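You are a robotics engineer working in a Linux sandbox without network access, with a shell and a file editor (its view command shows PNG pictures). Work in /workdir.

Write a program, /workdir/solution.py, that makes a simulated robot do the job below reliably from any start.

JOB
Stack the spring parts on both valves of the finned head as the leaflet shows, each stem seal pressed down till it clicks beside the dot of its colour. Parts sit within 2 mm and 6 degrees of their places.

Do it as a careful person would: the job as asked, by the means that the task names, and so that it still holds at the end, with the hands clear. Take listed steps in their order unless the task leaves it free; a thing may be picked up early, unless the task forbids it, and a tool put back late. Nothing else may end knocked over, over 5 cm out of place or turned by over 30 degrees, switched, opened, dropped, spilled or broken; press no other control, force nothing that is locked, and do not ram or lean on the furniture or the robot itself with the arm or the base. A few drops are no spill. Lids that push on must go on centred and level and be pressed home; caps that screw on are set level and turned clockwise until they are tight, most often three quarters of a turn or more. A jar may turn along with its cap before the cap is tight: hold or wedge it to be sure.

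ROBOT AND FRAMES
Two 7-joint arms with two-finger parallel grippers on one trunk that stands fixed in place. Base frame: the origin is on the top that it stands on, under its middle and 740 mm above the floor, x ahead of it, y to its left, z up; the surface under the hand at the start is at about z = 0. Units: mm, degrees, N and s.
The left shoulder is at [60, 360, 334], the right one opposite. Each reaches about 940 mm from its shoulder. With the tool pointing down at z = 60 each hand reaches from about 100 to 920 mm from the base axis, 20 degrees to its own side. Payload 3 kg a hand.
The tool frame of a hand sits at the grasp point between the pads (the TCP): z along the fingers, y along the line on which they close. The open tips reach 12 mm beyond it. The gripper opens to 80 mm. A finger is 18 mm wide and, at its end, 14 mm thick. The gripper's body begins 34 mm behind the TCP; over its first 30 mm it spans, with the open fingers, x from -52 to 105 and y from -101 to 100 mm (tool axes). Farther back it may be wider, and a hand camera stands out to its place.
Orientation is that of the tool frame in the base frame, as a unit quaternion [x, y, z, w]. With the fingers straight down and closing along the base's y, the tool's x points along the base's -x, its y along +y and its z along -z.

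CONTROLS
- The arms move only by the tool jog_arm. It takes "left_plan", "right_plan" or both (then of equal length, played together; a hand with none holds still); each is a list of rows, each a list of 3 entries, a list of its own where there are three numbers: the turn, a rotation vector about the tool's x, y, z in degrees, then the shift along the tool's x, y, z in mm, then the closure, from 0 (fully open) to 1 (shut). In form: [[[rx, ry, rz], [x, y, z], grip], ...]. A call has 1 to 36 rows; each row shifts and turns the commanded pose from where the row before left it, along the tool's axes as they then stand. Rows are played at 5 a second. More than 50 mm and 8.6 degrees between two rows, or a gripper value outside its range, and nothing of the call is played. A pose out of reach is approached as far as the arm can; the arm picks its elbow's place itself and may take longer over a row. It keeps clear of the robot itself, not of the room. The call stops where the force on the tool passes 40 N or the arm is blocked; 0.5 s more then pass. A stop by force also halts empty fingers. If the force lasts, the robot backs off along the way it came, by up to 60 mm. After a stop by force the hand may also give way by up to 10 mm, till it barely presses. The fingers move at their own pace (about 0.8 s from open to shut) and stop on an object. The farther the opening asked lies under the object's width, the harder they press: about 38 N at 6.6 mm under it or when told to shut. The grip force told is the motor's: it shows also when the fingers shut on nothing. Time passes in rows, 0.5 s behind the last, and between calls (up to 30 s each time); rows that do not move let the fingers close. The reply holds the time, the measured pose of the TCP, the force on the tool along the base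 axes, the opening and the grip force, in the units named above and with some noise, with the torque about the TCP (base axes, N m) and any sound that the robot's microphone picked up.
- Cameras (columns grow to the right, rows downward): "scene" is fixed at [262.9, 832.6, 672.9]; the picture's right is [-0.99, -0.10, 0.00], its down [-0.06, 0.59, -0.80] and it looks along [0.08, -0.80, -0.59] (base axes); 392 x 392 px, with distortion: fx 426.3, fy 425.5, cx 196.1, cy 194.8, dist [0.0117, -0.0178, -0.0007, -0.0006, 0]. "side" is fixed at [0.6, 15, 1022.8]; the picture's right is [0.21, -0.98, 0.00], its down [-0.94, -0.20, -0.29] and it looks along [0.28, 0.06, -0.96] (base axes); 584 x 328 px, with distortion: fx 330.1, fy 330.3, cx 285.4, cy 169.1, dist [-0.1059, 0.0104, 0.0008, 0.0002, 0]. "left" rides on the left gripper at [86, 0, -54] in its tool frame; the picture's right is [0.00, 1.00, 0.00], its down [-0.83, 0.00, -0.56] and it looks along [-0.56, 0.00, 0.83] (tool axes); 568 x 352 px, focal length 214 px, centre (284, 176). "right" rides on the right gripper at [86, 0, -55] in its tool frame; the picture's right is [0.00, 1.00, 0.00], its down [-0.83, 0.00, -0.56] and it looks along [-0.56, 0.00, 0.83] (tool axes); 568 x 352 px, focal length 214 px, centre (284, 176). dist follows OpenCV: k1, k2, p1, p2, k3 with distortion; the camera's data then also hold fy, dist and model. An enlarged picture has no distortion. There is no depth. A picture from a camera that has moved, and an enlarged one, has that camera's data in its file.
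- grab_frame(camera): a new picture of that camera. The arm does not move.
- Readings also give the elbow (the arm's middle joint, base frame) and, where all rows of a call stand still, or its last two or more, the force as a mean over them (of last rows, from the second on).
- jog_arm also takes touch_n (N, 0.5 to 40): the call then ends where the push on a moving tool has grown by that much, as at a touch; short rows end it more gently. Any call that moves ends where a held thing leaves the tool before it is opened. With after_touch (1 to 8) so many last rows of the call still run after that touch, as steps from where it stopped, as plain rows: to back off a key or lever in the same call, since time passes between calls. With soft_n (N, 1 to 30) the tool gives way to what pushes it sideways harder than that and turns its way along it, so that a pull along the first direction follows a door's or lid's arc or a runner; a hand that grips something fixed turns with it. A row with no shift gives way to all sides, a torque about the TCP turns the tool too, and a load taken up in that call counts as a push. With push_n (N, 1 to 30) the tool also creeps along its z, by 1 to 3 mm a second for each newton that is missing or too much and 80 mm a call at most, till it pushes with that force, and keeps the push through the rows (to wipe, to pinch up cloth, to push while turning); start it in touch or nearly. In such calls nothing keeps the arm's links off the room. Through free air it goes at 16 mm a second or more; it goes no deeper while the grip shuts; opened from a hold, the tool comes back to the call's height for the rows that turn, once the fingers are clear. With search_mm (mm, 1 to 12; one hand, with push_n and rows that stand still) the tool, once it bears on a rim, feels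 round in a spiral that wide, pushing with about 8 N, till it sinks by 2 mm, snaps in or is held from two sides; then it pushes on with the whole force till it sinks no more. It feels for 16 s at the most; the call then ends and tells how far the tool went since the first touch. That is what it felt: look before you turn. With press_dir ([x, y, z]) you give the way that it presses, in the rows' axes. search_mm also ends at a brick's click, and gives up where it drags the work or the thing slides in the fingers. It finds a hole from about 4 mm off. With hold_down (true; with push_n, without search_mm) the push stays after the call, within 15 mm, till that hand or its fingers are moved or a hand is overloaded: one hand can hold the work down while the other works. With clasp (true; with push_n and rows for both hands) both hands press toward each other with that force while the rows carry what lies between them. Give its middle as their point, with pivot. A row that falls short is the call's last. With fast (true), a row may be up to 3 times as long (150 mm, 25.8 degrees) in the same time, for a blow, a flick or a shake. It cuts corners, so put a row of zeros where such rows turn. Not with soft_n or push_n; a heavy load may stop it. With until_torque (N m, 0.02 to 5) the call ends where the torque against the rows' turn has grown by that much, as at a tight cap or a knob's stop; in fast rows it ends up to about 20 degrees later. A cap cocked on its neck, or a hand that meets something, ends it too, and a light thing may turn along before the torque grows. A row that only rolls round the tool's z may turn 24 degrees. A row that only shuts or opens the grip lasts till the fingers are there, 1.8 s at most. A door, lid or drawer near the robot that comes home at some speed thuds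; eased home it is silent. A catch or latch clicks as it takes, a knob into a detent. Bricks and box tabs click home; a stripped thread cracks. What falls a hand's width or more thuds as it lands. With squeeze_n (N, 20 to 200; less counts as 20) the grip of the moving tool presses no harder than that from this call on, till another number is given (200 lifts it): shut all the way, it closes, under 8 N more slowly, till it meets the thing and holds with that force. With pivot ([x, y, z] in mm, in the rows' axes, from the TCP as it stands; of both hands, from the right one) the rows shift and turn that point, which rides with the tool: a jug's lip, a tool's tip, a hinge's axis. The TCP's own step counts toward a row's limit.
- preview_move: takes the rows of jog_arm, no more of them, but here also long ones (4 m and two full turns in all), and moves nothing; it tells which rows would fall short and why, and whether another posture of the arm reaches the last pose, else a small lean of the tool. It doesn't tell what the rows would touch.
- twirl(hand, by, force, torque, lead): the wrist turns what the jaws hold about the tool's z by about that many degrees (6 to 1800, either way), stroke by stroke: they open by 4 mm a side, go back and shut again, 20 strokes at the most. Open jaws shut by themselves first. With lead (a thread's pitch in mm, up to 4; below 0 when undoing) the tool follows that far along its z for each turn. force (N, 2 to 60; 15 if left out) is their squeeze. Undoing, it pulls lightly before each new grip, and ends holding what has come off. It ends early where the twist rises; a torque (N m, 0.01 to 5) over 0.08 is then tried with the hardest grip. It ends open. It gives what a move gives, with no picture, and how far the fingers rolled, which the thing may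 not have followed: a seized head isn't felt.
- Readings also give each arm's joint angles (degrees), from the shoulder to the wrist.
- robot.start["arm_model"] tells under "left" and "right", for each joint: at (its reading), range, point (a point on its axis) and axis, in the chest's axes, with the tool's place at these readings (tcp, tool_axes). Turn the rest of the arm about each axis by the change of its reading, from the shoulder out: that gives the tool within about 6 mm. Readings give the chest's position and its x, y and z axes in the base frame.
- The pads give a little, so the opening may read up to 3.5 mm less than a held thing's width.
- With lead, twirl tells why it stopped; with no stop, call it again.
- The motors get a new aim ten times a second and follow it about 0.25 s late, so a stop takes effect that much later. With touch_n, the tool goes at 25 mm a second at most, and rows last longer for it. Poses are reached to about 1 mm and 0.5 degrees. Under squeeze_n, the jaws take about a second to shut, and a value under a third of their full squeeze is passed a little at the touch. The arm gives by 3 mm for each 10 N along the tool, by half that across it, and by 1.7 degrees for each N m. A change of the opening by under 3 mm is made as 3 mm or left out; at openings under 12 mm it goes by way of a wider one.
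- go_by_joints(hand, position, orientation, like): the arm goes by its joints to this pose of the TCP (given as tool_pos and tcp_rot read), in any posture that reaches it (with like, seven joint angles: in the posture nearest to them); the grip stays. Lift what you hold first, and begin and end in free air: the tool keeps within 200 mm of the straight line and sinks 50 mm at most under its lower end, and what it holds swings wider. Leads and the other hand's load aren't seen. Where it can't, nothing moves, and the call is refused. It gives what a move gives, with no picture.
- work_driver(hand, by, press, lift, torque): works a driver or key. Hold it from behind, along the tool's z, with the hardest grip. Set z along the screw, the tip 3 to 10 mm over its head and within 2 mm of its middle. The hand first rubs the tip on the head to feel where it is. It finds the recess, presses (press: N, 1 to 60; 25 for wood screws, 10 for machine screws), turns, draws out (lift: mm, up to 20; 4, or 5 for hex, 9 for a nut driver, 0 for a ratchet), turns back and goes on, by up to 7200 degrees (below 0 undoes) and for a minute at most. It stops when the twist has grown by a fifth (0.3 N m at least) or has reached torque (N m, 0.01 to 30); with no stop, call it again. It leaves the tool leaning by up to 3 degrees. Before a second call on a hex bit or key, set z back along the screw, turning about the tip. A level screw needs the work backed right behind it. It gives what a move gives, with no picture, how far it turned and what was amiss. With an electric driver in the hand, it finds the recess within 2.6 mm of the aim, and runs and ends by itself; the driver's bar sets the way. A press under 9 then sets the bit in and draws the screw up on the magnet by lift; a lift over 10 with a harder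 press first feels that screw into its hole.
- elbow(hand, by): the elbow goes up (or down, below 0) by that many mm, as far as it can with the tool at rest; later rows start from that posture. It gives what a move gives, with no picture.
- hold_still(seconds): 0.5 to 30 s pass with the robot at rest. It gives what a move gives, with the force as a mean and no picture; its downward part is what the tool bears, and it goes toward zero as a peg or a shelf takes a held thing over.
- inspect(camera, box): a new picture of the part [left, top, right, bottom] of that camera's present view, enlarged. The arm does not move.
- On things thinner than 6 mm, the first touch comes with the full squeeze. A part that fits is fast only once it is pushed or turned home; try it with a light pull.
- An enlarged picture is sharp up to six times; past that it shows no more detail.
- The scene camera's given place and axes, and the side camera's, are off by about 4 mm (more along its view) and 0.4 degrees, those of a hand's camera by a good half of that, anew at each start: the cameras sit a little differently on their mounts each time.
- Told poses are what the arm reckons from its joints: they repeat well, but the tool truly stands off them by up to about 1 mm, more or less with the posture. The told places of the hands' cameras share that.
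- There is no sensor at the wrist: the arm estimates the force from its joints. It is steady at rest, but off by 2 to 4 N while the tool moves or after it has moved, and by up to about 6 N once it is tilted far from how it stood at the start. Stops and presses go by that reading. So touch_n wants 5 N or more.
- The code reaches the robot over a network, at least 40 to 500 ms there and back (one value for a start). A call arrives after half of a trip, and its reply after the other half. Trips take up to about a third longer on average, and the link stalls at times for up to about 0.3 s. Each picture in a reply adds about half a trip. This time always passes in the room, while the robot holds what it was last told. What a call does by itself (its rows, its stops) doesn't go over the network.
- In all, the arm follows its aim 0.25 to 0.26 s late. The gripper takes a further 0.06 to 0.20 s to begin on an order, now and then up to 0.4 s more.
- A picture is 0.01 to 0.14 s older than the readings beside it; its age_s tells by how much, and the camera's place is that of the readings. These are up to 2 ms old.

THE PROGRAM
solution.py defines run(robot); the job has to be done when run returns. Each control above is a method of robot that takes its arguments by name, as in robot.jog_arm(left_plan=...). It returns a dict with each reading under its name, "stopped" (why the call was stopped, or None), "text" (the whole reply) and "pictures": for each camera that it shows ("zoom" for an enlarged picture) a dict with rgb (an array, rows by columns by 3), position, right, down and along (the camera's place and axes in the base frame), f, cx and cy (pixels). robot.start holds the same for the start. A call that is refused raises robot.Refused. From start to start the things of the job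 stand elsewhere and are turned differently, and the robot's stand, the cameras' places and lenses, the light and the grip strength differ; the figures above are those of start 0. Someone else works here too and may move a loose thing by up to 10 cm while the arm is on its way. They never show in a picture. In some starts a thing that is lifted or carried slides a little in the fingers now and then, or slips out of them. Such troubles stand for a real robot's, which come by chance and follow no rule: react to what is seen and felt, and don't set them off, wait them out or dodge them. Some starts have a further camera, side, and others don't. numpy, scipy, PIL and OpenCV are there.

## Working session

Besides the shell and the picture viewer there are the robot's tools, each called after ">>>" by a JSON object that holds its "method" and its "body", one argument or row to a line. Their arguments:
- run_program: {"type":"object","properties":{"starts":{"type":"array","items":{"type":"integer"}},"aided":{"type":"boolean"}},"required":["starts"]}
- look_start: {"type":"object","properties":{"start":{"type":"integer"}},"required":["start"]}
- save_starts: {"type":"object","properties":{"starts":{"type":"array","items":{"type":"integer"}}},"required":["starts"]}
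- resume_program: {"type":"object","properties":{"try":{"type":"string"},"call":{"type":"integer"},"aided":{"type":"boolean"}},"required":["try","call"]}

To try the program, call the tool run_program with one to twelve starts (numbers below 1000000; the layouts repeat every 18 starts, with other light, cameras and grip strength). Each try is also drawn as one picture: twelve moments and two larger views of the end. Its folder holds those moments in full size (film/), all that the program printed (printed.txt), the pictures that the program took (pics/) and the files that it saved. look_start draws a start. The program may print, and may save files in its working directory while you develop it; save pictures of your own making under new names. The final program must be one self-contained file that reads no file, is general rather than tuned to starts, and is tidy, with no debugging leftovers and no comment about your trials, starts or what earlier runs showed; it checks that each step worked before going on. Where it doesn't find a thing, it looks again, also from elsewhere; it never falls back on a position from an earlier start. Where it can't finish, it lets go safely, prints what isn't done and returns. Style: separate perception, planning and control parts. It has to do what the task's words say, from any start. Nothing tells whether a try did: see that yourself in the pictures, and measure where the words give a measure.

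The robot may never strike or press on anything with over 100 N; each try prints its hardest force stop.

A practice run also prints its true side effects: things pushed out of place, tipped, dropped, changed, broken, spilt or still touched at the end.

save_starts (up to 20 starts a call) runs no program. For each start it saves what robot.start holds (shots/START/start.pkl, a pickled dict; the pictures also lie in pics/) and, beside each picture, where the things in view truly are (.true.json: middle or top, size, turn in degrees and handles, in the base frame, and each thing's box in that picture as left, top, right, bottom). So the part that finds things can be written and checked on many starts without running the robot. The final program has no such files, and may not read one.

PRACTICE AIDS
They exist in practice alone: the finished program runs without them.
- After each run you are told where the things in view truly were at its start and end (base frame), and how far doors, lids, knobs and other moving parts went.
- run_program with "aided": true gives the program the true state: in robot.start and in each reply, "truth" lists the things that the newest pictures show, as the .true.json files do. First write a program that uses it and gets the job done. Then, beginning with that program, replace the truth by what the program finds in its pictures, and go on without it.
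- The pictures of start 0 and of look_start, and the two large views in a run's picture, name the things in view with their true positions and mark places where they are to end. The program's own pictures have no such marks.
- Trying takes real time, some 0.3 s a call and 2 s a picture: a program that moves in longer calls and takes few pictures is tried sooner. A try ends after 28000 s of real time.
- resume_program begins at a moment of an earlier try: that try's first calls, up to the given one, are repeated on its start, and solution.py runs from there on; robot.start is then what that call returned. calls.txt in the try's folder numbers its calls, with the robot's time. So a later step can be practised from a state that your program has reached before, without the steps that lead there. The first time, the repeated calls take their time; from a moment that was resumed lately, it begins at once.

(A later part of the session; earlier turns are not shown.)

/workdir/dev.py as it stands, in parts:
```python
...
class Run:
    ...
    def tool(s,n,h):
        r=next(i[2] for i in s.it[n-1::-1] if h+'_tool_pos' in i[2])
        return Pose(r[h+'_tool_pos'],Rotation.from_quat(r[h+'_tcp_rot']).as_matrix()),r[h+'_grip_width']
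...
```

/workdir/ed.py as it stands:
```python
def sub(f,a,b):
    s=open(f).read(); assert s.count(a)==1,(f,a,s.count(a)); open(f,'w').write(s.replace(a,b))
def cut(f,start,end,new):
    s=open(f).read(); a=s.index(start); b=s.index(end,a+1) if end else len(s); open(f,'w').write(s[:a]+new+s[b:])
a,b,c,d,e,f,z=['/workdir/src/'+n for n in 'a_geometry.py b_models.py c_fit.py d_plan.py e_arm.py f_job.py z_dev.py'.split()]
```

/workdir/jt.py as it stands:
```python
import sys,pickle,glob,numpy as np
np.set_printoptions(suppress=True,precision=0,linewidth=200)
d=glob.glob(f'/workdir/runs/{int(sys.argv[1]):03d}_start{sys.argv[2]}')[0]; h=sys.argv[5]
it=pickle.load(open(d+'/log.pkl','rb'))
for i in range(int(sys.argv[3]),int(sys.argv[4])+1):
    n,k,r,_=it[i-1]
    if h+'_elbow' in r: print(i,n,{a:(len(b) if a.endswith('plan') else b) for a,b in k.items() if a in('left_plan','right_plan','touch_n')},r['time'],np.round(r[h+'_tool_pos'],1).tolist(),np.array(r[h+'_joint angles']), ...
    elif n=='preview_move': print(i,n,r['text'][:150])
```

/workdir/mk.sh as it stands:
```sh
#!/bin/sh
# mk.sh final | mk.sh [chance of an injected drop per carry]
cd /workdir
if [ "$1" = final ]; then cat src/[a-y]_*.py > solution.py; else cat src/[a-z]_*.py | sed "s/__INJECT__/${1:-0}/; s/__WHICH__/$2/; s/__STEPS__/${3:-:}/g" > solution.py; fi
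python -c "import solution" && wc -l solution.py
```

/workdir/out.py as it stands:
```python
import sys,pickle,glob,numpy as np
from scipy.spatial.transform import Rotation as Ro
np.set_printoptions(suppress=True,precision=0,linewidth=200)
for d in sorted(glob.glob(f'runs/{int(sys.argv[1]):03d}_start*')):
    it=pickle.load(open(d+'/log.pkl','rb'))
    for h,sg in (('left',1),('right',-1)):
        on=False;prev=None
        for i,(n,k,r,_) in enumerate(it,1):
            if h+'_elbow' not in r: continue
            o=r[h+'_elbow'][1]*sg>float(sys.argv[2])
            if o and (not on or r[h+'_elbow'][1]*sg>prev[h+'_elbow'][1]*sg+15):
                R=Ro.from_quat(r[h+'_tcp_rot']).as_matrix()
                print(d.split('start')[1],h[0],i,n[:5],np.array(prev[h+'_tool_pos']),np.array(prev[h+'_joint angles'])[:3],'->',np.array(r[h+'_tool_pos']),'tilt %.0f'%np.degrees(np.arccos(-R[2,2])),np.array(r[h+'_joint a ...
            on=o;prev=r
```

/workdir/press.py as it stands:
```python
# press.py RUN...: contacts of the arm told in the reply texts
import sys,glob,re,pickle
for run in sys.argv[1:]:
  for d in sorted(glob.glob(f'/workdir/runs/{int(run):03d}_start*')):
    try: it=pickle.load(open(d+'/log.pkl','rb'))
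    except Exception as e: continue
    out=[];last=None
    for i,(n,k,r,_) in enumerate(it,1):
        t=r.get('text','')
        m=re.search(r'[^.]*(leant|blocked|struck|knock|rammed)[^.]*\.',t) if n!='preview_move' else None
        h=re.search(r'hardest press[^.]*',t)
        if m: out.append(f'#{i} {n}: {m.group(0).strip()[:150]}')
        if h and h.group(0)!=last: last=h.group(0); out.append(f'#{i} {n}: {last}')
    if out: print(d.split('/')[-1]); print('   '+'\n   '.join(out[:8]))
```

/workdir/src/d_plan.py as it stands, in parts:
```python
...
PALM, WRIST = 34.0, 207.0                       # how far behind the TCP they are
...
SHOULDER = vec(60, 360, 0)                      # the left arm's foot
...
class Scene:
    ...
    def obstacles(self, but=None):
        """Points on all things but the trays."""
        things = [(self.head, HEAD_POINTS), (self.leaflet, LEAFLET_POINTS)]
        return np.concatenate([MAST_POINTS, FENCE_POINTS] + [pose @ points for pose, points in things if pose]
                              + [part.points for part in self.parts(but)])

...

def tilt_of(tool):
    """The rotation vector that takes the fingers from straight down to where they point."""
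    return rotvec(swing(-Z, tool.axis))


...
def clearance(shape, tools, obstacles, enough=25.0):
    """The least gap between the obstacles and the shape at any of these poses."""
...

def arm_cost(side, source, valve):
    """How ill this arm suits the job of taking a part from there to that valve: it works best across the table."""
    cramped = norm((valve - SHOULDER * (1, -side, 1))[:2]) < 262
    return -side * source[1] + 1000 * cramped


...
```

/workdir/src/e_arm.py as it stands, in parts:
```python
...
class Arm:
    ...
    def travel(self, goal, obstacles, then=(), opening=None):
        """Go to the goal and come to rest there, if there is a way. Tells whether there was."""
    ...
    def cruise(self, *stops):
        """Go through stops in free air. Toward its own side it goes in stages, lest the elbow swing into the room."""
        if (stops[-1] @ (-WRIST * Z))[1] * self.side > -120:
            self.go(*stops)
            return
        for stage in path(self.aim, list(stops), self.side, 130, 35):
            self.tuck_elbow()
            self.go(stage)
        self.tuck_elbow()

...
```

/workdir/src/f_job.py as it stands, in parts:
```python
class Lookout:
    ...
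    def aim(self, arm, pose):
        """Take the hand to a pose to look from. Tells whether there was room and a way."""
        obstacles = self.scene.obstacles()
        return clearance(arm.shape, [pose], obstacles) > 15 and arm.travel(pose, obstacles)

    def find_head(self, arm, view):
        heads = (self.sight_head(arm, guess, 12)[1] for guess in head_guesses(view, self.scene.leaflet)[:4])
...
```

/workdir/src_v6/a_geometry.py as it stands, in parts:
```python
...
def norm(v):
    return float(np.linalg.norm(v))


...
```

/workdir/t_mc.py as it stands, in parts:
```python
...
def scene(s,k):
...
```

```bash
cd /workdir && python - <<'E'
from ed import *
sub(d,'''def arm_cost(side, source, valve):
    """How ill this arm suits the job of taking a part from there to that valve: it works best across the table."""
    cramped = norm((valve - SHOULDER * (1, -side, 1))[:2]) < 262
    return -side * source[1] + 1000 * cramped
''','''def is_cramped(point, side):
    """Whether this side's arm would have to fold up to bring its wrist over the point."""
    return norm((point - SHOULDER * (1, -side, 1))[:2]) < 262


def arm_cost(side, source, valve):
    """How ill this side's arm suits taking a part from there to that valve. It works best across the table."""
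    return -side * source[1] + 1000 * is_cramped(valve, side)
''')
sub(d,'''def tilt_of(tool):''','''def wrist_of(tool):
    return tool.p - WRIST * tool.axis


def tilt_of(tool):''')
sub(e,"if (stops[-1] @ (-WRIST * Z))[1] * self.side > -120:","if wrist_of(stops[-1])[1] * self.side > -120:")
sub(f,'''        obstacles = self.scene.obstacles()
        return clearance(arm.shape, [pose], obstacles) > 15 and arm.travel(pose, obstacles)
''','''        obstacles = self.scene.obstacles()
        room = not is_cramped(wrist_of(pose), arm.side) and clearance(arm.shape, [pose], obstacles) > 15
        return room and arm.travel(pose, obstacles)
''')
E
grep -A4 "HANDOVER" runs/050_start*/trace.txt | grep -v "previews\|^--" | cut -c6-200; ./mk.sh 0.5 "spring,seal"
```

```text
050_start0/trace.txt: HANDOVER #328 inhand [-14.86  -0.     6.22] slant 80 bite 11.2
050_start0/trace.txt-   #345 fit inner spring OK s 0.63 t 0.46 [380.58   0.66 279.53] lean 50.2 px 6.6
050_start0/trace.txt-    shut #350 20.6 37.8
050_start0/trace.txt- handed #359 inhand [-0.14  0.   13.32] slant 0 bite 16.2
050_start0/trace.txt- carry yaw 210 w 20.6 inhand [-0.14  0.   13.32]
050_start11/trace.txt: HANDOVER #240 inhand [ 0.01 -0.   10.32] slant 180 bite 2.5
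050_start11/trace.txt-   #262 fit spring seat OK s 0.75 t 0.18 [381.     0.28 278.79] lean 89.9 px 8.1
050_start11/trace.txt-    shut #268 28.9 43.8
050_start11/trace.txt- handed #279 inhand [ 0.33 -0.    9.22] slant 0 bite 2.5
050_start11/trace.txt-    #281 left {} [294.0, -12.6, 286.4] F [1.0, -0.4, 0.3] w 42.9 0.1 thud 
050_start11/trace.txt: HANDOVER #321 inhand [ 0.36 -0.   11.94] slant 172 bite 2.5
050_start11/trace.txt-   #339 fit spring seat OK s 0.63 t 0.03 [380.95  -0.4  280.86] lean 90.0 px 8.2
050_start11/trace.txt-    shut #344 29.1 43.6
050_start11/trace.txt- handed #354 inhand [0.01 0.   7.8 ] slant 0 bite 2.5
050_start11/trace.txt- carry yaw 180 w 29.1 inhand [0.01 0.   7.8 ]
050_start11/trace.txt: HANDOVER #542 inhand [-13.69   0.     3.98] slant 91 bite 12.5
050_start11/trace.txt-   #559 fit inner spring OK s 0.53 t 0.42 [380.88   0.04 282.05] lean 49.8 px 6.7
050_start11/trace.txt-    shut #564 20.5 44.2
050_start11/trace.txt- handed #573 inhand [-0.04  0.   13.08] slant 0 bite 16.5
050_start11/trace.txt- carry yaw 120 w 20.5 inhand [-0.04  0.   13.08]
050_start16/trace.txt: HANDOVER #368 inhand [-15.04   0.     5.33] slant 97 bite 11.0
050_start16/trace.txt-   #387 fit inner spring OK s 0.63 t 0.41 [381.49   0.04 280.93] lean 48.8 px 6.5
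050_start16/trace.txt-    shut #393 20.5 30.3
050_start16/trace.txt- handed #406 inhand [ 0.8  -0.   14.46] slant 1 bite 15.0
050_start16/trace.txt- carry yaw -30 w 20.5 inhand [ 0.8  -0.   14.46]
050_start7/trace.txt: HANDOVER #314 inhand [-10.89  -0.     4.07] slant 90 bite 3.8
050_start7/trace.txt-   #333 fit red stem seal OK s 0.47 t 0.96 [377.58  -0.28 279.25] lean 52.5 px 8.9
050_start7/trace.txt-    shut #338 12.7 1.6
050_start7/trace.txt- handed #349 inhand [ 0.47 -0.   11.48] slant 3 bite 3.0
050_start7/trace.txt- carry yaw -210 w 13.2 inhand [ 0.47 -0.   11.48]
2068 solution.py
```

```bash
cd /workdir && ./mk.sh 0.35 ""
```

```text
2068 solution.py
```

>>> {"method": "run_program", "body": {
  "starts": [137,138,139,140,141,142,143,144,145,153]
}}

```text
start 137: the program ran to its end; ended at 802 s after 602 calls; force stops 0; side effects: none; picture: runs/054_start137/film.png
truly, at the start (base frame, mm): finned head middle [326.0, -25.0, 54.0], turned 31.0 degrees; spring seat middle [261.0, 157.0, 16.0], turned -92.0 degrees; inner spring middle [272.0, -199.0, 23.0], turned -110.0 degrees; outer spring middle [249.0, -265.0, 25.0], turned -110.0 degrees; spring retainer middle [265.0, 267.0, 16.0], turned -92.0 degrees; spring seat middle [317.0, 155.0, 16.0], turned -92.0 degrees; inner spring middle [325.0, -218.0, 23.0], turned -110.0 degrees; outer spring middle [301.0, -284.0, 25.0], turned -110.0 degrees; spring retainer middle [321.0, 265.0, 16.0], turned -92.0 degrees; green stem seal middle [263.0, 212.0, 11.0], turned -92.0 degrees; red stem seal middle [319.0, 210.0, 11.0], turned -92.0 degrees; spring leaflet middle [561.0, 57.0, 133.0], turned -87.0 degrees; seal tray middle [291.0, 211.0, 9.0], turned -92.0 degrees
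truly, at the end (base frame, mm): finned head middle [323.0, -27.0, 54.0], turned 31.0 degrees; spring seat middle [298.0, -42.0, 61.0], turned 79.0 degrees; inner spring middle [348.0, -12.0, 81.0], turned -108.0 degrees; outer spring middle [348.0, -12.0, 81.0], turned -109.0 degrees; spring retainer middle [298.0, -42.0, 99.0], turned -94.0 degrees; spring seat middle [348.0, -12.0, 61.0], turned -138.0 degrees; inner spring middle [298.0, -42.0, 81.0], turned -110.0 degrees; outer spring middle [298.0, -42.0, 81.0], turned -94.0 degrees; spring retainer middle [348.0, -12.0, 99.0], turned -152.0 degrees; green stem seal middle [298.0, -42.0, 71.0], turned -92.0 degrees; red stem seal middle [348.0, -12.0, 71.0], turned -92.0 degrees; spring leaflet middle [561.0, 57.0, 133.0], turned -87.0 degrees; seal tray middle [291.0, 211.0, 9.0], turned -92.0 degrees; spring tray middle [287.0, -241.0, 8.0], turned -110.0 degrees
Looking again: the spring seat slipped out of the fingers
Looking again: the spring seat slipped out of the fingers
Looking again: the spring seat isn't where it was
Looking again: the spring retainer slipped out of the fingers

start 138: the program ran to its end; ended at 874 s after 568 calls; force stops 1, the hardest at 40 N; side effects: none; picture: runs/054_start138/film.png
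truly, at the start (base frame, mm): finned head middle [250.0, -101.0, 54.0], turned -12.0 degrees; spring seat middle [273.0, 54.0, 16.0], turned -87.0 degrees; inner spring middle [270.0, -311.0, 23.0], turned -103.0 degrees; outer spring middle [255.0, -380.0, 25.0], turned -103.0 degrees; spring retainer middle [267.0, 164.0, 16.0], turned -87.0 degrees; spring seat middle [329.0, 58.0, 16.0], turned -87.0 degrees; inner spring middle [325.0, -324.0, 23.0], turned -103.0 degrees; outer spring middle [309.0, -392.0, 25.0], turned -103.0 degrees; spring retainer middle [323.0, 167.0, 16.0], turned -87.0 degrees; green stem seal middle [270.0, 109.0, 11.0], turned -87.0 degrees; red stem seal middle [326.0, 113.0, 11.0], turned -87.0 degrees; spring leaflet middle [569.0, -214.0, 133.0], turned -88.0 degrees; spring tray middle [290.0, -352.0, 8.0], turned -103.0 degrees; seal tray middle [298.0, 111.0, 9.0], turned -87.0 degrees
truly, at the end (base frame, mm): finned head middle [250.0, -101.0, 54.0], turned -12.0 degrees; spring seat middle [278.0, -106.0, 61.0], turned 167.0 degrees; inner spring middle [222.0, -95.0, 81.0], turned -32.0 degrees; outer spring middle [278.0, -107.0, 81.0], turned -103.0 degrees; spring retainer middle [278.0, -106.0, 99.0], turned -72.0 degrees; spring seat middle [221.0, -95.0, 61.0], turned -132.0 degrees; inner spring middle [278.0, -107.0, 81.0], turned -103.0 degrees; outer spring middle [222.0, -95.0, 81.0], turned -103.0 degrees; spring retainer middle [222.0, -95.0, 99.0], turned -89.0 degrees; green stem seal middle [221.0, -95.0, 71.0], turned -88.0 degrees; seal tray middle [298.0, 110.0, 9.0], turned -87.0 degrees; spring leaflet middle [569.0, -214.0, 133.0], turned -88.0 degrees
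Looking again: the inner spring slipped out of the fingers

start 139: the program ran to its end; ended at 810 s after 617 calls; force stops 1, the hardest at 40 N; side effects: none; picture: runs/054_start139/film.png
truly, at the start (base frame, mm): finned head middle [185.0, -19.0, 54.0], turned -90.0 degrees; spring seat middle [222.0, 155.0, 16.0], turned -90.0 degrees; inner spring middle [199.0, -207.0, 23.0], turned -92.0 degrees; outer spring middle [196.0, -277.0, 25.0], turned -92.0 degrees; spring retainer middle [222.0, 265.0, 16.0], turned -90.0 degrees; spring seat middle [278.0, 155.0, 16.0], turned -90.0 degrees; inner spring middle [255.0, -210.0, 23.0], turned -92.0 degrees; outer spring middle [252.0, -280.0, 25.0], turned -92.0 degrees; spring retainer middle [278.0, 265.0, 16.0], turned -90.0 degrees; green stem seal middle [222.0, 210.0, 11.0], turned -90.0 degrees; red stem seal middle [278.0, 210.0, 11.0], turned -90.0 degrees; spring leaflet middle [477.0, -83.0, 133.0], turned -84.0 degrees; seal tray middle [250.0, 210.0, 9.0], turned -90.0 degrees
truly, at the end (base frame, mm): finned head middle [184.0, -19.0, 54.0], turned -90.0 degrees; spring seat middle [184.0, -48.0, 61.0], turned -46.0 degrees; inner spring middle [184.0, -48.0, 81.0], turned -93.0 degrees; outer spring middle [184.0, -47.0, 81.0], turned 104.0 degrees; spring retainer middle [184.0, -48.0, 99.0], turned -139.0 degrees; spring seat middle [184.0, 10.0, 61.0], turned -45.0 degrees; inner spring middle [184.0, 10.0, 81.0], turned -122.0 degrees; outer spring middle [184.0, 10.0, 81.0], turned -137.0 degrees; spring retainer middle [184.0, 10.0, 99.0], turned -90.0 degrees; green stem seal middle [184.0, 10.0, 71.0], turned -163.0 degrees; red stem seal middle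 [184.0, -48.0, 71.0], turned -89.0 degrees; spring leaflet middle [477.0, -83.0, 133.0], turned -84.0 degrees; seal tray middle [250.0, 209.0, 9.0], turned -90.0 degrees; spring tray middle [226.0, -243.0, 8.0], turned -92.0 degrees
Looking again: the green stem seal slipped out of the fingers
Looking again: the fingers missed the green stem seal
Looking again: the outer spring slipped out of the fingers
Looking again: the spring retainer slipped out of the fingers

start 140: the program ran to its end; ended at 937 s after 684 calls; force stops 0; side effects: none; picture: runs/054_start140/film.png
truly, at the start (base frame, mm): finned head middle [185.0, 61.0, 54.0], turned 74.0 degrees; spring seat middle [227.0, 206.0, 16.0], turned -91.0 degrees; inner spring middle [231.0, -202.0, 23.0], turned -59.0 degrees; outer spring middle [267.0, -262.0, 25.0], turned -59.0 degrees; spring retainer middle [230.0, 316.0, 16.0], turned -91.0 degrees; spring seat middle [283.0, 205.0, 16.0], turned -91.0 degrees; inner spring middle [280.0, -174.0, 23.0], turned -59.0 degrees; outer spring middle [315.0, -234.0, 25.0], turned -59.0 degrees; spring retainer middle [286.0, 315.0, 16.0], turned -91.0 degrees; green stem seal middle [229.0, 261.0, 11.0], turned -91.0 degrees; red stem seal middle [285.0, 260.0, 11.0], turned -91.0 degrees; spring leaflet middle [515.0, 98.0, 133.0], turned -87.0 degrees; seal tray middle [257.0, 261.0, 9.0], turned -91.0 degrees
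truly, at the end (base frame, mm): finned head middle [185.0, 61.0, 54.0], turned 74.0 degrees; spring seat middle [193.0, 89.0, 61.0], turned -106.0 degrees; inner spring middle [177.0, 34.0, 81.0], turned -40.0 degrees; outer spring middle [177.0, 34.0, 81.0], turned -14.0 degrees; spring retainer middle [193.0, 89.0, 99.0], turned -60.0 degrees; spring seat middle [177.0, 34.0, 61.0], turned -30.0 degrees; inner spring middle [193.0, 89.0, 81.0], turned -60.0 degrees; outer spring middle [194.0, 89.0, 81.0], turned -30.0 degrees; spring retainer middle [177.0, 34.0, 99.0], turned -91.0 degrees; green stem seal middle [177.0, 33.0, 71.0], turned 143.0 degrees; spring leaflet middle [515.0, 98.0, 133.0], turned -87.0 degrees; spring tray middle [273.0, -218.0, 8.0], turned -59.0 degrees; seal tray middle [257.0, 261.0, 9.0], turned -91.0 degrees
Looking again: the spring seat slipped out of the fingers
Looking again: the spring seat slipped out of the fingers
Looking again: the green stem seal slipped out of the fingers
Looking again: the fingers missed the green stem seal
Looking again: the fingers missed the green stem seal
Looking again: the inner spring slipped out of the fingers
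Looking again: the right hand was stopped on its way

start 141: the program ran to its end; ended at 1113 s after 661 calls; force stops 2, the hardest at 40 N; side effects: none; picture: runs/054_start141/film.png
truly, at the start (base frame, mm): finned head middle [330.0, -39.0, 54.0], turned -175.0 degrees; spring seat middle [283.0, 98.0, 16.0], turned -81.0 degrees; inner spring middle [284.0, -268.0, 23.0], turned -78.0 degrees; outer spring middle [299.0, -336.0, 25.0], turned -78.0 degrees; spring retainer middle [267.0, 207.0, 16.0], turned -81.0 degrees; spring seat middle [339.0, 106.0, 16.0], turned -81.0 degrees; inner spring middle [338.0, -256.0, 23.0], turned -78.0 degrees; outer spring middle [353.0, -324.0, 25.0], turned -78.0 degrees; spring retainer middle [322.0, 215.0, 16.0], turned -81.0 degrees; green stem seal middle [275.0, 152.0, 11.0], turned -81.0 degrees; red stem seal middle [330.0, 161.0, 11.0], turned -81.0 degrees; spring leaflet middle [539.0, -66.0, 133.0], turned -93.0 degrees; seal tray middle [303.0, 157.0, 9.0], turned -81.0 degrees; spring tray middle [319.0, -296.0, 8.0], turned -78.0 degrees
truly, at the end (base frame, mm): finned head middle [330.0, -39.0, 54.0], turned -174.0 degrees; spring seat middle [301.0, -42.0, 61.0], turned -80.0 degrees; inner spring middle [358.0, -36.0, 81.0], turned -75.0 degrees; outer spring middle [358.0, -37.0, 81.0], turned -135.0 degrees; spring retainer middle [301.0, -42.0, 99.0], turned -79.0 degrees; spring seat middle [359.0, -36.0, 61.0], turned -80.0 degrees; inner spring middle [301.0, -42.0, 81.0], turned -73.0 degrees; outer spring middle [301.0, -43.0, 81.0], turned -77.0 degrees; spring retainer middle [359.0, -36.0, 99.0], turned -79.0 degrees; green stem seal middle [359.0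, -36.0, 71.0], turned -82.0 degrees; red stem seal middle [301.0, -42.0, 71.0], turned -105.0 degrees; spring leaflet middle [539.0, -66.0, 133.0], turned -93.0 degrees; seal tray middle [303.0, 158.0, 9.0], turned -81.0 degrees
Looking again: the red stem seal slipped out of the fingers
Looking again: the inner spring slipped out of the fingers
Looking again: the inner spring slipped out of the fingers
Looking again: the inner spring slipped out of the fingers
Looking again: the outer spring slipped out of the fingers

start 142: the program ran to its end; ended at 703 s after 517 calls; force stops 0; side effects: none; picture: runs/054_start142/film.png
truly, at the start (base frame, mm): finned head middle [335.0, -38.0, 54.0], turned -170.0 degrees; spring seat middle [278.0, 148.0, 16.0], turned -80.0 degrees; inner spring middle [275.0, -236.0, 23.0], turned -69.0 degrees; outer spring middle [300.0, -301.0, 25.0], turned -69.0 degrees; spring retainer middle [258.0, 256.0, 16.0], turned -80.0 degrees; spring seat middle [333.0, 158.0, 16.0], turned -80.0 degrees; inner spring middle [327.0, -215.0, 23.0], turned -69.0 degrees; outer spring middle [352.0, -280.0, 25.0], turned -69.0 degrees; spring retainer middle [313.0, 266.0, 16.0], turned -80.0 degrees; green stem seal middle [268.0, 202.0, 11.0], turned -80.0 degrees; red stem seal middle [323.0, 212.0, 11.0], turned -80.0 degrees; spring leaflet middle [572.0, 51.0, 133.0], turned -89.0 degrees; spring tray middle [313.0, -258.0, 8.0], turned -69.0 degrees
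truly, at the end (base frame, mm): finned head middle [335.0, -38.0, 54.0], turned -169.0 degrees; spring seat middle [306.0, -44.0, 61.0], turned -79.0 degrees; inner spring middle [363.0, -33.0, 81.0], turned -32.0 degrees; outer spring middle [363.0, -33.0, 81.0], turned -38.0 degrees; spring retainer middle [306.0, -44.0, 99.0], turned -79.0 degrees; spring seat middle [363.0, -33.0, 61.0], turned -78.0 degrees; inner spring middle [306.0, -44.0, 81.0], turned -61.0 degrees; outer spring middle [306.0, -44.0, 81.0], turned -9.0 degrees; spring retainer middle [363.0, -33.0, 99.0], turned -77.0 degrees; green stem seal middle [363.0, -33.0, 71.0], turned -79.0 degrees; red stem seal middle [306.0, -43.0, 71.0], turned -108.0 degrees; spring leaflet middle [572.0, 51.0, 133.0], turned -89.0 degrees; seal tray middle [296.0, 207.0, 9.0], turned -80.0 degrees; spring tray middle [313.0, -258.0, 8.0], turned -69.0 degrees
Looking again: the red stem seal slipped out of the fingers
Looking again: the inner spring slipped out of the fingers
Looking again: the inner spring slipped out of the fingers

start 143: the program ran to its end; ended at 936 s after 662 calls; force stops 0; side effects: none; picture: runs/054_start143/film.png
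truly, at the start (base frame, mm): finned head middle [263.0, -110.0, 54.0], turned 152.0 degrees; spring seat middle [222.0, 55.0, 16.0], turned -90.0 degrees; inner spring middle [238.0, -325.0, 23.0], turned -68.0 degrees; outer spring middle [264.0, -390.0, 25.0], turned -68.0 degrees; spring retainer middle [222.0, 165.0, 16.0], turned -90.0 degrees; spring seat middle [278.0, 55.0, 16.0], turned -90.0 degrees; inner spring middle [290.0, -304.0, 23.0], turned -68.0 degrees; outer spring middle [316.0, -369.0, 25.0], turned -68.0 degrees; spring retainer middle [278.0, 165.0, 16.0], turned -90.0 degrees; green stem seal middle [222.0, 110.0, 11.0], turned -90.0 degrees; red stem seal middle [278.0, 110.0, 11.0], turned -90.0 degrees; spring leaflet middle [495.0, -97.0, 133.0], turned -87.0 degrees; spring tray middle [277.0, -347.0, 8.0], turned -68.0 degrees; seal tray middle [250.0, 110.0, 9.0], turned -90.0 degrees
truly, at the end (base frame, mm): finned head middle [262.0, -110.0, 54.0], turned 152.0 degrees; spring seat middle [288.0, -124.0, 61.0], turned -46.0 degrees; inner spring middle [288.0, -124.0, 81.0], turned -9.0 degrees; outer spring middle [289.0, -124.0, 81.0], turned 6.0 degrees; spring retainer middle [288.0, -124.0, 99.0], turned -90.0 degrees; spring seat middle [237.0, -97.0, 61.0], turned -105.0 degrees; inner spring middle [236.0, -97.0, 81.0], turned -68.0 degrees; outer spring middle [236.0, -96.0, 81.0], turned -108.0 degrees; spring retainer middle [237.0, -97.0, 99.0], turned -89.0 degrees; green stem seal middle [288.0, -124.0, 71.0], turned -90.0 degrees; red stem seal middle [237.0, -97.0, 71.0], turned -105.0 degrees; spring leaflet middle [495.0, -97.0, 133.0], turned -87.0 degrees; seal tray middle [250.0, 110.0, 9.0], turned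 -90.0 degrees
Looking again: the spring seat slipped out of the fingers
Looking again: the inner spring slipped out of the fingers
Looking again: the outer spring slipped out of the fingers
Looking again: the left hand was stopped on its way
Looking again: the left hand was stopped on its way

start 144: the program ran to its end; ended at 1890 s after 1362 calls; force stops 0; side effects: none; picture: runs/054_start144/film.png
truly, at the start (base frame, mm): finned head middle [193.0, 26.0, 54.0], turned 162.0 degrees; spring seat middle [222.0, 205.0, 16.0], turned -90.0 degrees; inner spring middle [229.0, -141.0, 23.0], turned -98.0 degrees; outer spring middle [220.0, -210.0, 25.0], turned -98.0 degrees; spring retainer middle [222.0, 315.0, 16.0], turned -90.0 degrees; spring seat middle [278.0, 205.0, 16.0], turned -90.0 degrees; inner spring middle [285.0, -149.0, 23.0], turned -98.0 degrees; outer spring middle [275.0, -218.0, 25.0], turned -98.0 degrees; spring retainer middle [278.0, 315.0, 16.0], turned -90.0 degrees; green stem seal middle [222.0, 260.0, 11.0], turned -90.0 degrees; red stem seal middle [278.0, 260.0, 11.0], turned -90.0 degrees; spring leaflet middle [516.0, 94.0, 133.0], turned -73.0 degrees; seal tray middle [250.0, 260.0, 9.0], turned -90.0 degrees
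truly, at the end (base frame, mm): finned head middle [193.0, 26.0, 54.0], turned 162.0 degrees; spring seat middle [426.0, 342.0, 3.0], turned 6.0 degrees; inner spring middle [229.0, -141.0, 23.0], turned -98.0 degrees; outer spring middle [220.0, -210.0, 25.0], turned -98.0 degrees; spring retainer middle [222.0, 315.0, 16.0], turned -90.0 degrees; spring seat middle [165.0, 35.0, 61.0], turned -78.0 degrees; inner spring middle [285.0, -149.0, 23.0], turned -98.0 degrees; outer spring middle [275.0, -218.0, 25.0], turned -98.0 degrees; spring retainer middle [278.0, 315.0, 16.0], turned -90.0 degrees; green stem seal middle [222.0, 260.0, 11.0], turned -90.0 degrees; red stem seal middle [278.0, 260.0, 11.0], turned -90.0 degrees; spring leaflet middle [516.0, 94.0, 133.0], turned -73.0 degrees; spring tray middle [252.0, -180.0, 8.0], turned -98.0 degrees; seal tray middle [250.0, 260.0, 9.0], turned -90.0 degrees
Looking again: the spring seat slipped out of the fingers
Looking again: the spring seat isn't where it was
Looking again: the spring seat can't be found
Looking again: the spring seat can't be found
Looking again: the spring seat can't be found
Looking again: the spring seat can't be found
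Looking again: the spring seat can't be found
Looking again: the spring seat can't be found
Looking again: the spring seat can't be found
Looking again: the spring seat can't be found
Looking again: the spring seat can't be found
Looking again: the spring seat can't be found
Looking again: the spring seat can't be found
Giving up: the spring seat can't be brought home. Not done: spring seat by the green dot, red stem seal by the red dot, green stem seal by the green dot, inner spring by the red dot, inner spring by the green dot, outer spring by the red dot, outer spring by the green dot, spring retainer by the red dot, spring retainer by the green dot

start 145: the program ran to its end; ended at 896 s after 560 calls; force stops 0; side effects: none; picture: runs/054_start145/film.png
truly, at the start (base frame, mm): finned head middle [283.0, -3.0, 54.0], turned 54.0 degrees; spring seat middle [272.0, 155.0, 16.0], turned -90.0 degrees; inner spring middle [259.0, -225.0, 23.0], turned -93.0 degrees; outer spring middle [255.0, -295.0, 25.0], turned -93.0 degrees; spring retainer middle [272.0, 265.0, 16.0], turned -90.0 degrees; spring seat middle [328.0, 155.0, 16.0], turned -90.0 degrees; inner spring middle [315.0, -228.0, 23.0], turned -93.0 degrees; outer spring middle [311.0, -298.0, 25.0], turned -93.0 degrees; spring retainer middle [328.0, 265.0, 16.0], turned -90.0 degrees; green stem seal middle [272.0, 210.0, 11.0], turned -90.0 degrees; red stem seal middle [328.0, 210.0, 11.0], turned -90.0 degrees; spring leaflet middle [556.0, -33.0, 133.0], turned -75.0 degrees; seal tray middle [300.0, 210.0, 9.0], turned -90.0 degrees; spring tray middle [285.0, -262.0, 8.0], turned -93.0 degrees
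truly, at the end (base frame, mm): finned head middle [282.0, -4.0, 54.0], turned 55.0 degrees; spring seat middle [299.0, 19.0, 61.0], turned -31.0 degrees; inner spring middle [299.0, 19.0, 81.0], turned -91.0 degrees; outer spring middle [299.0, 19.0, 81.0], turned -62.0 degrees; spring retainer middle [299.0, 19.0, 99.0], turned -120.0 degrees; spring seat middle [265.0, -28.0, 61.0], turned -15.0 degrees; inner spring middle [266.0, -27.0, 81.0], turned 106.0 degrees; outer spring middle [265.0, -28.0, 81.0], turned -63.0 degrees; spring retainer middle [265.0, -28.0, 99.0], turned -60.0 degrees; green stem seal middle [265.0, -28.0, 71.0], turned -76.0 degrees; red stem seal middle [299.0, 20.0, 71.0], turned -91.0 degrees; spring leaflet middle [556.0, -33.0, 133.0], turned -75.0 degrees; seal tray middle [300.0, 210.0, 9.0], turned -90.0 degrees; spring tray middle [285.0, -262.0, 8.0], turned -93.0 degrees
Looking again: the inner spring slipped out of the fingers
Looking again: the inner spring slipped out of the fingers
Looking again: the spring retainer slipped out of the fingers
Looking again: the spring retainer slipped out of the fingers

start 153: the program ran to its end; ended at 845 s after 633 calls; force stops 0; side effects: none; picture: runs/054_start153/film.png
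truly, at the start (base frame, mm): finned head middle [171.0, -98.0, 54.0], turned -166.0 degrees; spring seat middle [222.0, 55.0, 16.0], turned -90.0 degrees; inner spring middle [225.0, -312.0, 23.0], turned -101.0 degrees; outer spring middle [212.0, -381.0, 25.0], turned -101.0 degrees; spring retainer middle [222.0, 165.0, 16.0], turned -90.0 degrees; spring seat middle [278.0, 55.0, 16.0], turned -90.0 degrees; inner spring middle [280.0, -323.0, 23.0], turned -101.0 degrees; outer spring middle [267.0, -392.0, 25.0], turned -101.0 degrees; spring retainer middle [278.0, 165.0, 16.0], turned -90.0 degrees; green stem seal middle [222.0, 110.0, 11.0], turned -90.0 degrees; red stem seal middle [278.0, 110.0, 11.0], turned -90.0 degrees; spring leaflet middle [541.0, -98.0, 133.0], turned -86.0 degrees; spring tray middle [246.0, -352.0, 8.0], turned -101.0 degrees; seal tray middle [250.0, 110.0, 9.0], turned -90.0 degrees
truly, at the end (base frame, mm): finned head middle [171.0, -98.0, 54.0], turned -166.0 degrees; spring seat middle [143.0, -105.0, 61.0], turned -14.0 degrees; inner spring middle [225.0, -312.0, 23.0], turned -101.0 degrees; outer spring middle [212.0, -381.0, 25.0], turned -101.0 degrees; spring retainer middle [224.0, 165.0, 16.0], turned -89.0 degrees; spring seat middle [200.0, -91.0, 61.0], turned -76.0 degrees; inner spring middle [280.0, -323.0, 23.0], turned -101.0 degrees; outer spring middle [267.0, -392.0, 25.0], turned -101.0 degrees; spring retainer middle [280.0, 167.0, 16.0], turned -89.0 degrees; green stem seal middle [225.0, 110.0, 11.0], turned -89.0 degrees; red stem seal middle [181.0, 35.0, 7.0], turned 27.0 degrees; seal tray middle [253.0, 111.0, 9.0], turned -89.0 degrees; spring leaflet middle [541.0, -98.0, 133.0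], turned -86.0 degrees
Looking again: the spring seat slipped out of the fingers
Looking again: the fingers missed the spring seat
Looking again: the fingers missed the spring seat
Looking again: the red stem seal slipped out of the fingers
Looking again: the red stem seal slipped out of the fingers
Looking again: the fingers missed the red stem seal
Looking again: the fingers missed the red stem seal
Looking again: the left hand met something
Looking again: the left hand met something
Looking again: the left hand met something
Looking again: the left hand met something
Looking again: the left hand met something
Looking again: the left hand met something
Looking again: the left hand met something
Looking again: the left hand met something
Giving up: the red stem seal can't be brought home. Not done: red stem seal by the red dot, green stem seal by the green dot, inner spring by the red dot, inner spring by the green dot, outer spring by the red dot, outer spring by the green dot, spring retainer by the red dot, spring retainer by the green dot
```

```bash
cd /workdir && python press.py 54; python out.py 54 505; grep -n "STEP red" -A200 runs/054_start153/trace.txt | grep -v "tray s\|head OK\|fit \(outer\|inner\|spring ret\|green\)" | cut -c1-190 | head -70
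```

```text
138 r 553 jog_a [221. -94. 158.] [-78.  31. 126.] -> [221. -94. 212.] tilt 0 [-81.  43. 132. 167. -40.  52.  12.] [ 149. -523.  603.]
153 r 56 jog_a [ 175. -100.  317.] [ 30. -58.  32.] -> [ 174. -100.  316.] tilt 0 [  71.  -50.   -4.  163.   -4.   67. -106.] [   3. -541.  600.]
153 r 244 jog_a [196.   2.  68.] [ 154.  -78. -101.] -> [189. -68. 208.] tilt 0 [134. -79. -72. 162. -70.  85. -64.] [ 327. -527.  421.]
85:STEP red stem seal red #283 t [319.1]
86- grasp #287 right [278.48 109.12  19.  ] yaw -30 tilt 0 open 12 inhand [0. 0. 8.] slant 0 bite 6.5
87-   #288 fit red stem seal OK s 0.70 t 0.83 [277.61 110.86  11.13] lean 0.3 px 9.1
88-    shut #295 14.1 45.3
89- INJECTED DROP #298 12 14 [154.32 -84.84 133.32]
90-!! MISHAP #301 the red stem seal slipped out of the fingers
91- survey right #305
95- examine red stem seal [278.48 109.12  11.  ] #312
96-   #320 PIN red stem seal no s 0.00 t -0.01 [303.31 126.7  -66.4 ] lean 179.7 px 3.9
97- examine red stem seal [154.72 -85.73  64.  ] #320
98-   #328 PIN red stem seal OK s 0.52 t 0.78 [154.83 -85.77  63.94] lean 0.4 px 5.4
99- survey left #339
103- grasp #349 left [154.83 -85.77  73.94] yaw -120 tilt 0 open 6 inhand [ 0.  0. 10.] slant 0 bite 4.5
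104-   #350 fit red stem seal OK s 0.70 t 1.00 [155.99 -86.47  64.1 ] lean 0.4 px 9.1
105-    shut #355 13.2 3.2
106- INJECTED DROP #358 4 7 [147.09 -98.91 133.65]
107-!! MISHAP #361 the red stem seal slipped out of the fingers
108- survey left #365
112- examine red stem seal [154.83 -85.77  63.94] #372
113-   #380 PIN red stem seal no s 0.00 t 0.05 [137.78 -79.75  52.95] lean 19.8 px 5.3
114- examine red stem seal [176.  40.  11.] #380
115-   #388 PIN red stem seal OK s 0.56 t 0.96 [173.72  37.79   7.3 ] lean 112.7 px 5.3
116- grasp #392 left [163.33  43.79  13.  ] yaw -30 tilt 0 open 9 inhand [-12.    0.    5.7] slant 113 bite 0.0 ASKEW
117-   #393 fit red stem seal OK s 0.56 t 1.05 [174.28  37.99   7.35] lean 113.6 px 8.8
118-!! MISHAP #399 the fingers missed the red stem seal
119- survey left #403
123- examine red stem seal [173.72  37.79   7.3 ] #410
124-   #418 PIN red stem seal OK s 0.50 t 1.00 [177.99  31.4    7.72] lean 116.0 px 5.3
125- grasp #422 left [170.65  24.07  15.08] yaw -135 tilt 16 open 16 inhand [12.    0.    4.21] slant 129 bite 0.0 ASKEW
126-   #423 fit red stem seal OK s 0.46 t 0.76 [177.98  31.67   7.71] lean 115.8 px 9.7
127-!! MISHAP #429 the fingers missed the red stem seal
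128- survey left #433
132- examine red stem seal [177.99  31.4    7.72] #440
133-   #448 PIN red stem seal OK s 0.54 t 1.05 [180.65  33.92   7.23] lean 112.4 px 5.4
134- grasp #452 left [173.42  26.68  15.08] yaw -135 tilt 16 open 16 inhand [12.    0.    4.72] slant 126 bite 0.0 ASKEW
135-   #453 fit red stem seal OK s 0.41 t 0.79 [180.51  34.2    7.17] lean 112.7 px 9.7
136-    #454 left {'touch_n': 8} [175.8, 29.2, 25.3] F [-0.6, 0.4, 1.4] w 30.6 0.0  the force on the tool changed by as much as was asked; the c
137-!! MISHAP #454 the left hand met something
138- survey left #458
142- examine red stem seal [180.65  33.92   7.23] #465
143-   #473 PIN red stem seal OK s 0.48 t 1.02 [180.73  34.52   7.79] lean 115.3 px 5.4
144- grasp #477 left [173.38  27.17  15.08] yaw -135 tilt 16 open 16 inhand [12.    0.    4.14] slant 129 bite 0.0 ASKEW
145-   #478 fit red stem seal OK s 0.44 t 0.77 [181.15  34.78   7.74] lean 115.2 px 9.7
146-    #479 left {'touch_n': 8} [175.7, 29.5, 25.3] F [0.7, -1.2, 1.7] w 30.6 0.1  the force on the tool changed by as much as was asked; the c
147-!! MISHAP #479 the left hand met something
148- survey left #483
152- examine red stem seal [180.73  34.52   7.79] #490
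153-   #498 PIN red stem seal OK s 0.48 t 1.06 [180.77  34.35   7.28] lean 114.8 px 5.4
154- grasp #502 left [173.53  27.1   15.08] yaw -135 tilt 16 open 15 inhand [12.    0.    4.67] slant 129 bite 0.0 ASKEW
155-   #503 fit red stem seal OK s 0.52 t 0.80 [180.58  34.06   7.21] lean 114.7 px 9.7
156-    #504 left {'touch_n': 8} [176.1, 28.8, 25.3] F [0.6, 0.5, 0.5] w 30.6 0.0  the force on the tool changed by as much as was asked; the c
157-!! MISHAP #504 the left hand met something
158- survey left #508
162- examine red stem seal [180.77  34.35   7.28] #515
163-   #523 PIN red stem seal OK s 0.55 t 1.07 [180.48  33.81   7.32] lean 112.5 px 5.4
164- grasp #527 left [173.23  26.56  15.08] yaw -135 tilt 16 open 16 inhand [12.    0.    4.63] slant 126 bite 0.0 ASKEW
165-   #528 fit red stem seal OK s 0.43 t 0.78 [180.55  34.04   7.34] lean 113.0 px 9.7
166-    #529 left {'touch_n': 8} [175.1, 28.0, 25.3] F [-0.9, 0.7, 0.5] w 30.6 0.1  the force on the tool changed by as much as was asked; the c
167-!! MISHAP #529 the left hand met something
168- survey left #533
172- examine red stem seal [180.48  33.81   7.32] #540
173-   #548 PIN red stem seal OK s 0.55 t 1.06 [180.66  33.86   7.31] lean 112.6 px 5.4
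174- grasp #552 left [173.41  26.61  15.08] yaw -135 tilt 16 open 16 inhand [12.    0.    4.64] slant 126 bite 0.0 ASKEW
175-   #553 fit red stem seal OK s 0.42 t 0.77 [180.65  34.23   7.34] lean 113.1 px 9.7
176-    #554 left {'touch_n': 8} [176.1, 29.4, 25.3] F [1.5, 1.0, 0.6] w 30.6 0.0  the force on the tool changed by as much as was asked; the c
177-!! MISHAP #554 the left hand met something
178- survey left #558
182- examine red stem seal [180.66  33.86   7.31] #565
183-   #573 PIN red stem seal OK s 0.53 t 1.01 [180.38  33.85   7.21] lean 112.2 px 5.4
184- grasp #577 left [173.15  26.62  15.08] yaw -135 tilt 16 open 16 inhand [12.    0.    4.74] slant 126 bite 0.0 ASKEW
```

```bash
cd /workdir && grep -n "INJECTED" -A75 runs/054_start144/trace.txt | grep -v "tray s\|head OK\|fit \(outer\|inner\|spring ret\|green\|red\)" | cut -c1-170 | head -48; ls runs/054_start144/pics | grep -v "zoom\|json" | head -20
```

```text
36: INJECTED DROP #101 3 11 [214.99 183.9  129.69]
37-!! MISHAP #104 the spring seat slipped out of the fingers
38- survey right #108
42- examine spring seat [221.48 205.07  15.5 ] #115
43-   #123 PIN spring seat OK s 0.74 t 0.21 [216.81 191.34  14.58] lean 28.8 px 4.7
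44- grasp #127 right [216.84 191.33  23.58] yaw 75 tilt 0 open 12 inhand [0.   0.   9.01] slant 29 bite 2.5
45-   #128 fit spring seat OK s 0.83 t -0.16 [216.73 191.26  14.62] lean 28.9 px 7.3
46-    shut #133 29.0 40.6
47- SETDOWN #134 inhand [0.63 0.   9.28] slant 29 bite 2.2
48-    previews 3 failed 2
49- set #142 [339.1 380.4  15.6] tilt 28
50- survey right #146
54- examine spring seat [344.03 380.27   7.71] #153
55-   #162 PIN spring seat OK s 0.82 t 0.30 [343.12 379.67   2.93] lean 0.4 px 4.5
56- grasp #166 right [277.47 205.21  23.5 ] yaw 210 tilt 0 open 12 inhand [0. 0. 8.] slant 0 bite 2.5
57-   #167 fit spring seat OK s 0.75 t 0.11 [277.46 204.93  15.71] lean 0.2 px 7.3
58-    shut #173 29.8 41.1
59- carry yaw 195 w 29.0 inhand [-0.03  0.    8.68]
61-    #179 held s 0.74 [0.71 0.58 8.91] tilt [ 3.33 -1.59] kept [0.71 0.58 8.91]
62- carry yaw 210 w 29.0 inhand [0.71 0.58 8.91]
64-    #184 held s 0.76 [0.28 0.66 9.31] tilt [ 3.6  -1.28] kept [0.28 0.66 9.31]
65-    #188 right {'touch_n': 14} [163.1, 35.3, 74.7] F [-1.0, 0.0, 2.0] w 29.0 40.9  
67-   #193 fit spring seat OK s 0.82 t 0.09 [164.49  34.69  60.6 ] lean 0.2 px 6.6
68-STEP spring seat green #193 t [241.9]
69- grasp #197 right [343.12 379.67  13.  ] yaw 180 tilt 0 open 12 inhand [ 0.    0.   10.07] slant 0 bite 2.0
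70-   #198 fit spring seat no s 0.02 t 0.07 [333.08 377.56   2.93] lean 0.0 px 7.1
71-!! MISHAP #198 the spring seat isn't where it was
72- survey right #202
84- examine spring seat [343.12 379.67   2.93] #217
85-   #225 PIN spring seat no s 0.06 t 0.06 [336.59 363.65  29.01] lean 108.3 px 5.4
86- examine spring seat [418.  332.   15.5] #225
87- examine spring seat [184.  266.   15.5] #225
88-   #233 PIN spring seat no s 0.25 t 0.03 [179.92 299.75  -0.96] lean 113.0 px 3.9
89- examine spring seat [227.23  41.21  60.5 ] #233
90-   #241 PIN spring seat no s 0.25 t -0.00 [217.12  19.55  88.81] lean 83.9 px 5.5
91- examine spring seat [164.81  34.78  66.43] #241
92-   #249 PIN spring seat no s 0.13 t 0.00 [176.01  16.88  98.96] lean 130.7 px 5.9
93- examine spring seat [220.09  17.21  66.43] #249
94-   #257 PIN spring seat no s 0.13 t 0.01 [238.01  14.14  93.07] lean 107.8 px 5.4
105-!! MISHAP #291 the spring seat can't be found
106- survey left #301
110- examine spring seat [228.71  40.93  60.5 ] #308
111-   #316 PIN spring seat no s 0.18 t 0.02 [237.97  57.19  94.71] lean 84.6 px 6.0
000_left.png
000_right.png
000_scene.png
000_side.png
014_left.png
055_right.png
088_right.png
1001_right.png
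1016_right.png
1022_right.png
1038_left.png
1078_left.png
1085_left.png
1091_left.png
1113_left.png
1119_left.png
1136_right.png
1185_right.png
1191_right.png
1199_right.png
```

```bash
cd /workdir && python jt.py 54 153 450 456 left | cut -c1-260; ls runs/054_start153/pics | grep png | awk -F_ '$1>560 && $1<680' | tr '\n' ' '; cat pic.py; sed -n 120,142p src/b_models.py
```

```text
450 jog_arm {'left_plan': 14} 553.4 [176.7, 28.7, 132.2] [  76.   -9.   -5.  166.   42.   21. -104.] [ 75. 330. 659.]  []
451 jog_arm {'left_plan': 2, 'touch_n': 9} 556.8 [176.5, 28.5, 59.7] [  78.    9.   -3.  158.   75.   15. -133.] [ 90. 232. 633.]  []
452 hold_still {} 558.0 [176.4, 28.5, 59.9] [  78.    9.   -3.  158.   75.   15. -132.] [ 90. 232. 633.]  []
454 jog_arm {'left_plan': 2, 'touch_n': 8} 560.5 [175.8, 29.2, 25.3] [  80.   17.   -2.  154.   89.   14. -146.] [ 95. 190. 611.] stopped in row 2 (left hand): the force on the tool changed by as much as was asked; the commanded pose now li 
455 jog_arm {'left_plan': 2} 561.6 [175.2, 29.9, 80.3] [  81.    4.   -5.  162.   66.   15. -123.] [ 84. 259. 644.]  []
456 preview_move every row is in reach
561_zoom.png 562_zoom.png 563_zoom.png 567_zoom.png 572_zoom.png 577_zoom.png 586_left.png 587_zoom.png 588_zoom.png 589_zoom.png 594_zoom.png 598_zoom.png 603_zoom.png 612_left.png 613_zoom.png 614_zoom.png 615_zoom.png 620_zoom.png 624_zoom.png 629_zoom.png 638_left.png 639_zoom.png 640_zoom.png 641_zoom.png 646_zoom.png 650_zoom.png 655_zoom.png 664_left.png 665_zoom.png 666_zoom.png 667_zoom.png 672_zoom.png 676_zoom.png # pic.py run start out cols k call1 call2 ... : montage of the pictures taken by those calls
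import sys,glob,os,pickle,mont
def files(run,start):
    d=glob.glob(f'/workdir/runs/{int(run):03d}_start{start}')[0]
    it=pickle.load(open(d+'/log.pkl','rb'))
    fs=[f for f in sorted(glob.glob(d+'/pics/*.png'),key=lambda f:int(os.path.basename(f).split('_')[0])) if not os.path.basename(f).startswith('000')]
    m={};i=0
    for n,(name,k,r,_) in enumerate(it,1):
        for c in r['pics']: m[n]=fs[i]; i+=1
    return m
if __name__=='__main__':
    m=files(sys.argv[1],sys.argv[2])
    mont.mont([m[int(c)] for c in sys.argv[6:]],sys.argv[3],int(sys.argv[4]),float(sys.argv[5]))
        return np.all(np.abs(q[..., None, :] - self.middles) < self.halves, -1).any(-1)

    def distance(self, q):
        beyond = np.abs(q[..., None, :] - self.middles) - self.halves
        return (np.linalg.norm(np.maximum(beyond, 0), axis=-1) + np.minimum(beyond.max(-1), 0)).min(-1)


TIP, PAD = 12.6, 9.0                            # the fingers' reach beyond the TCP, and half their width
FULL_OPENING = 80.0
HAND_BODY = [((-32, 32), (-102, 102), (-100, -34)),
             ((-53, 0), (-45, 45), (-100, -42)),
             ((0, 107), (-40, 40), (-110, -45)),
             ((0, 116), (-40, 40), (-110, -58)),
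             ((-60, 60), (-60, 60), (-280, -100))]


def finger_boxes(opening, travel=0.0):
    """The room that the fingers take up as each shuts by that travel."""
    half = opening / 2
    return [box for side in (-1, 1) for box in (
        ((-PAD - 0.3, PAD + 0.3), side * vec(half - travel - 0.4, half + 14.5), (-7, TIP)),
        ((-11, 11), side * vec(half - travel + 7, half + 28), (-37, -7)))]
```

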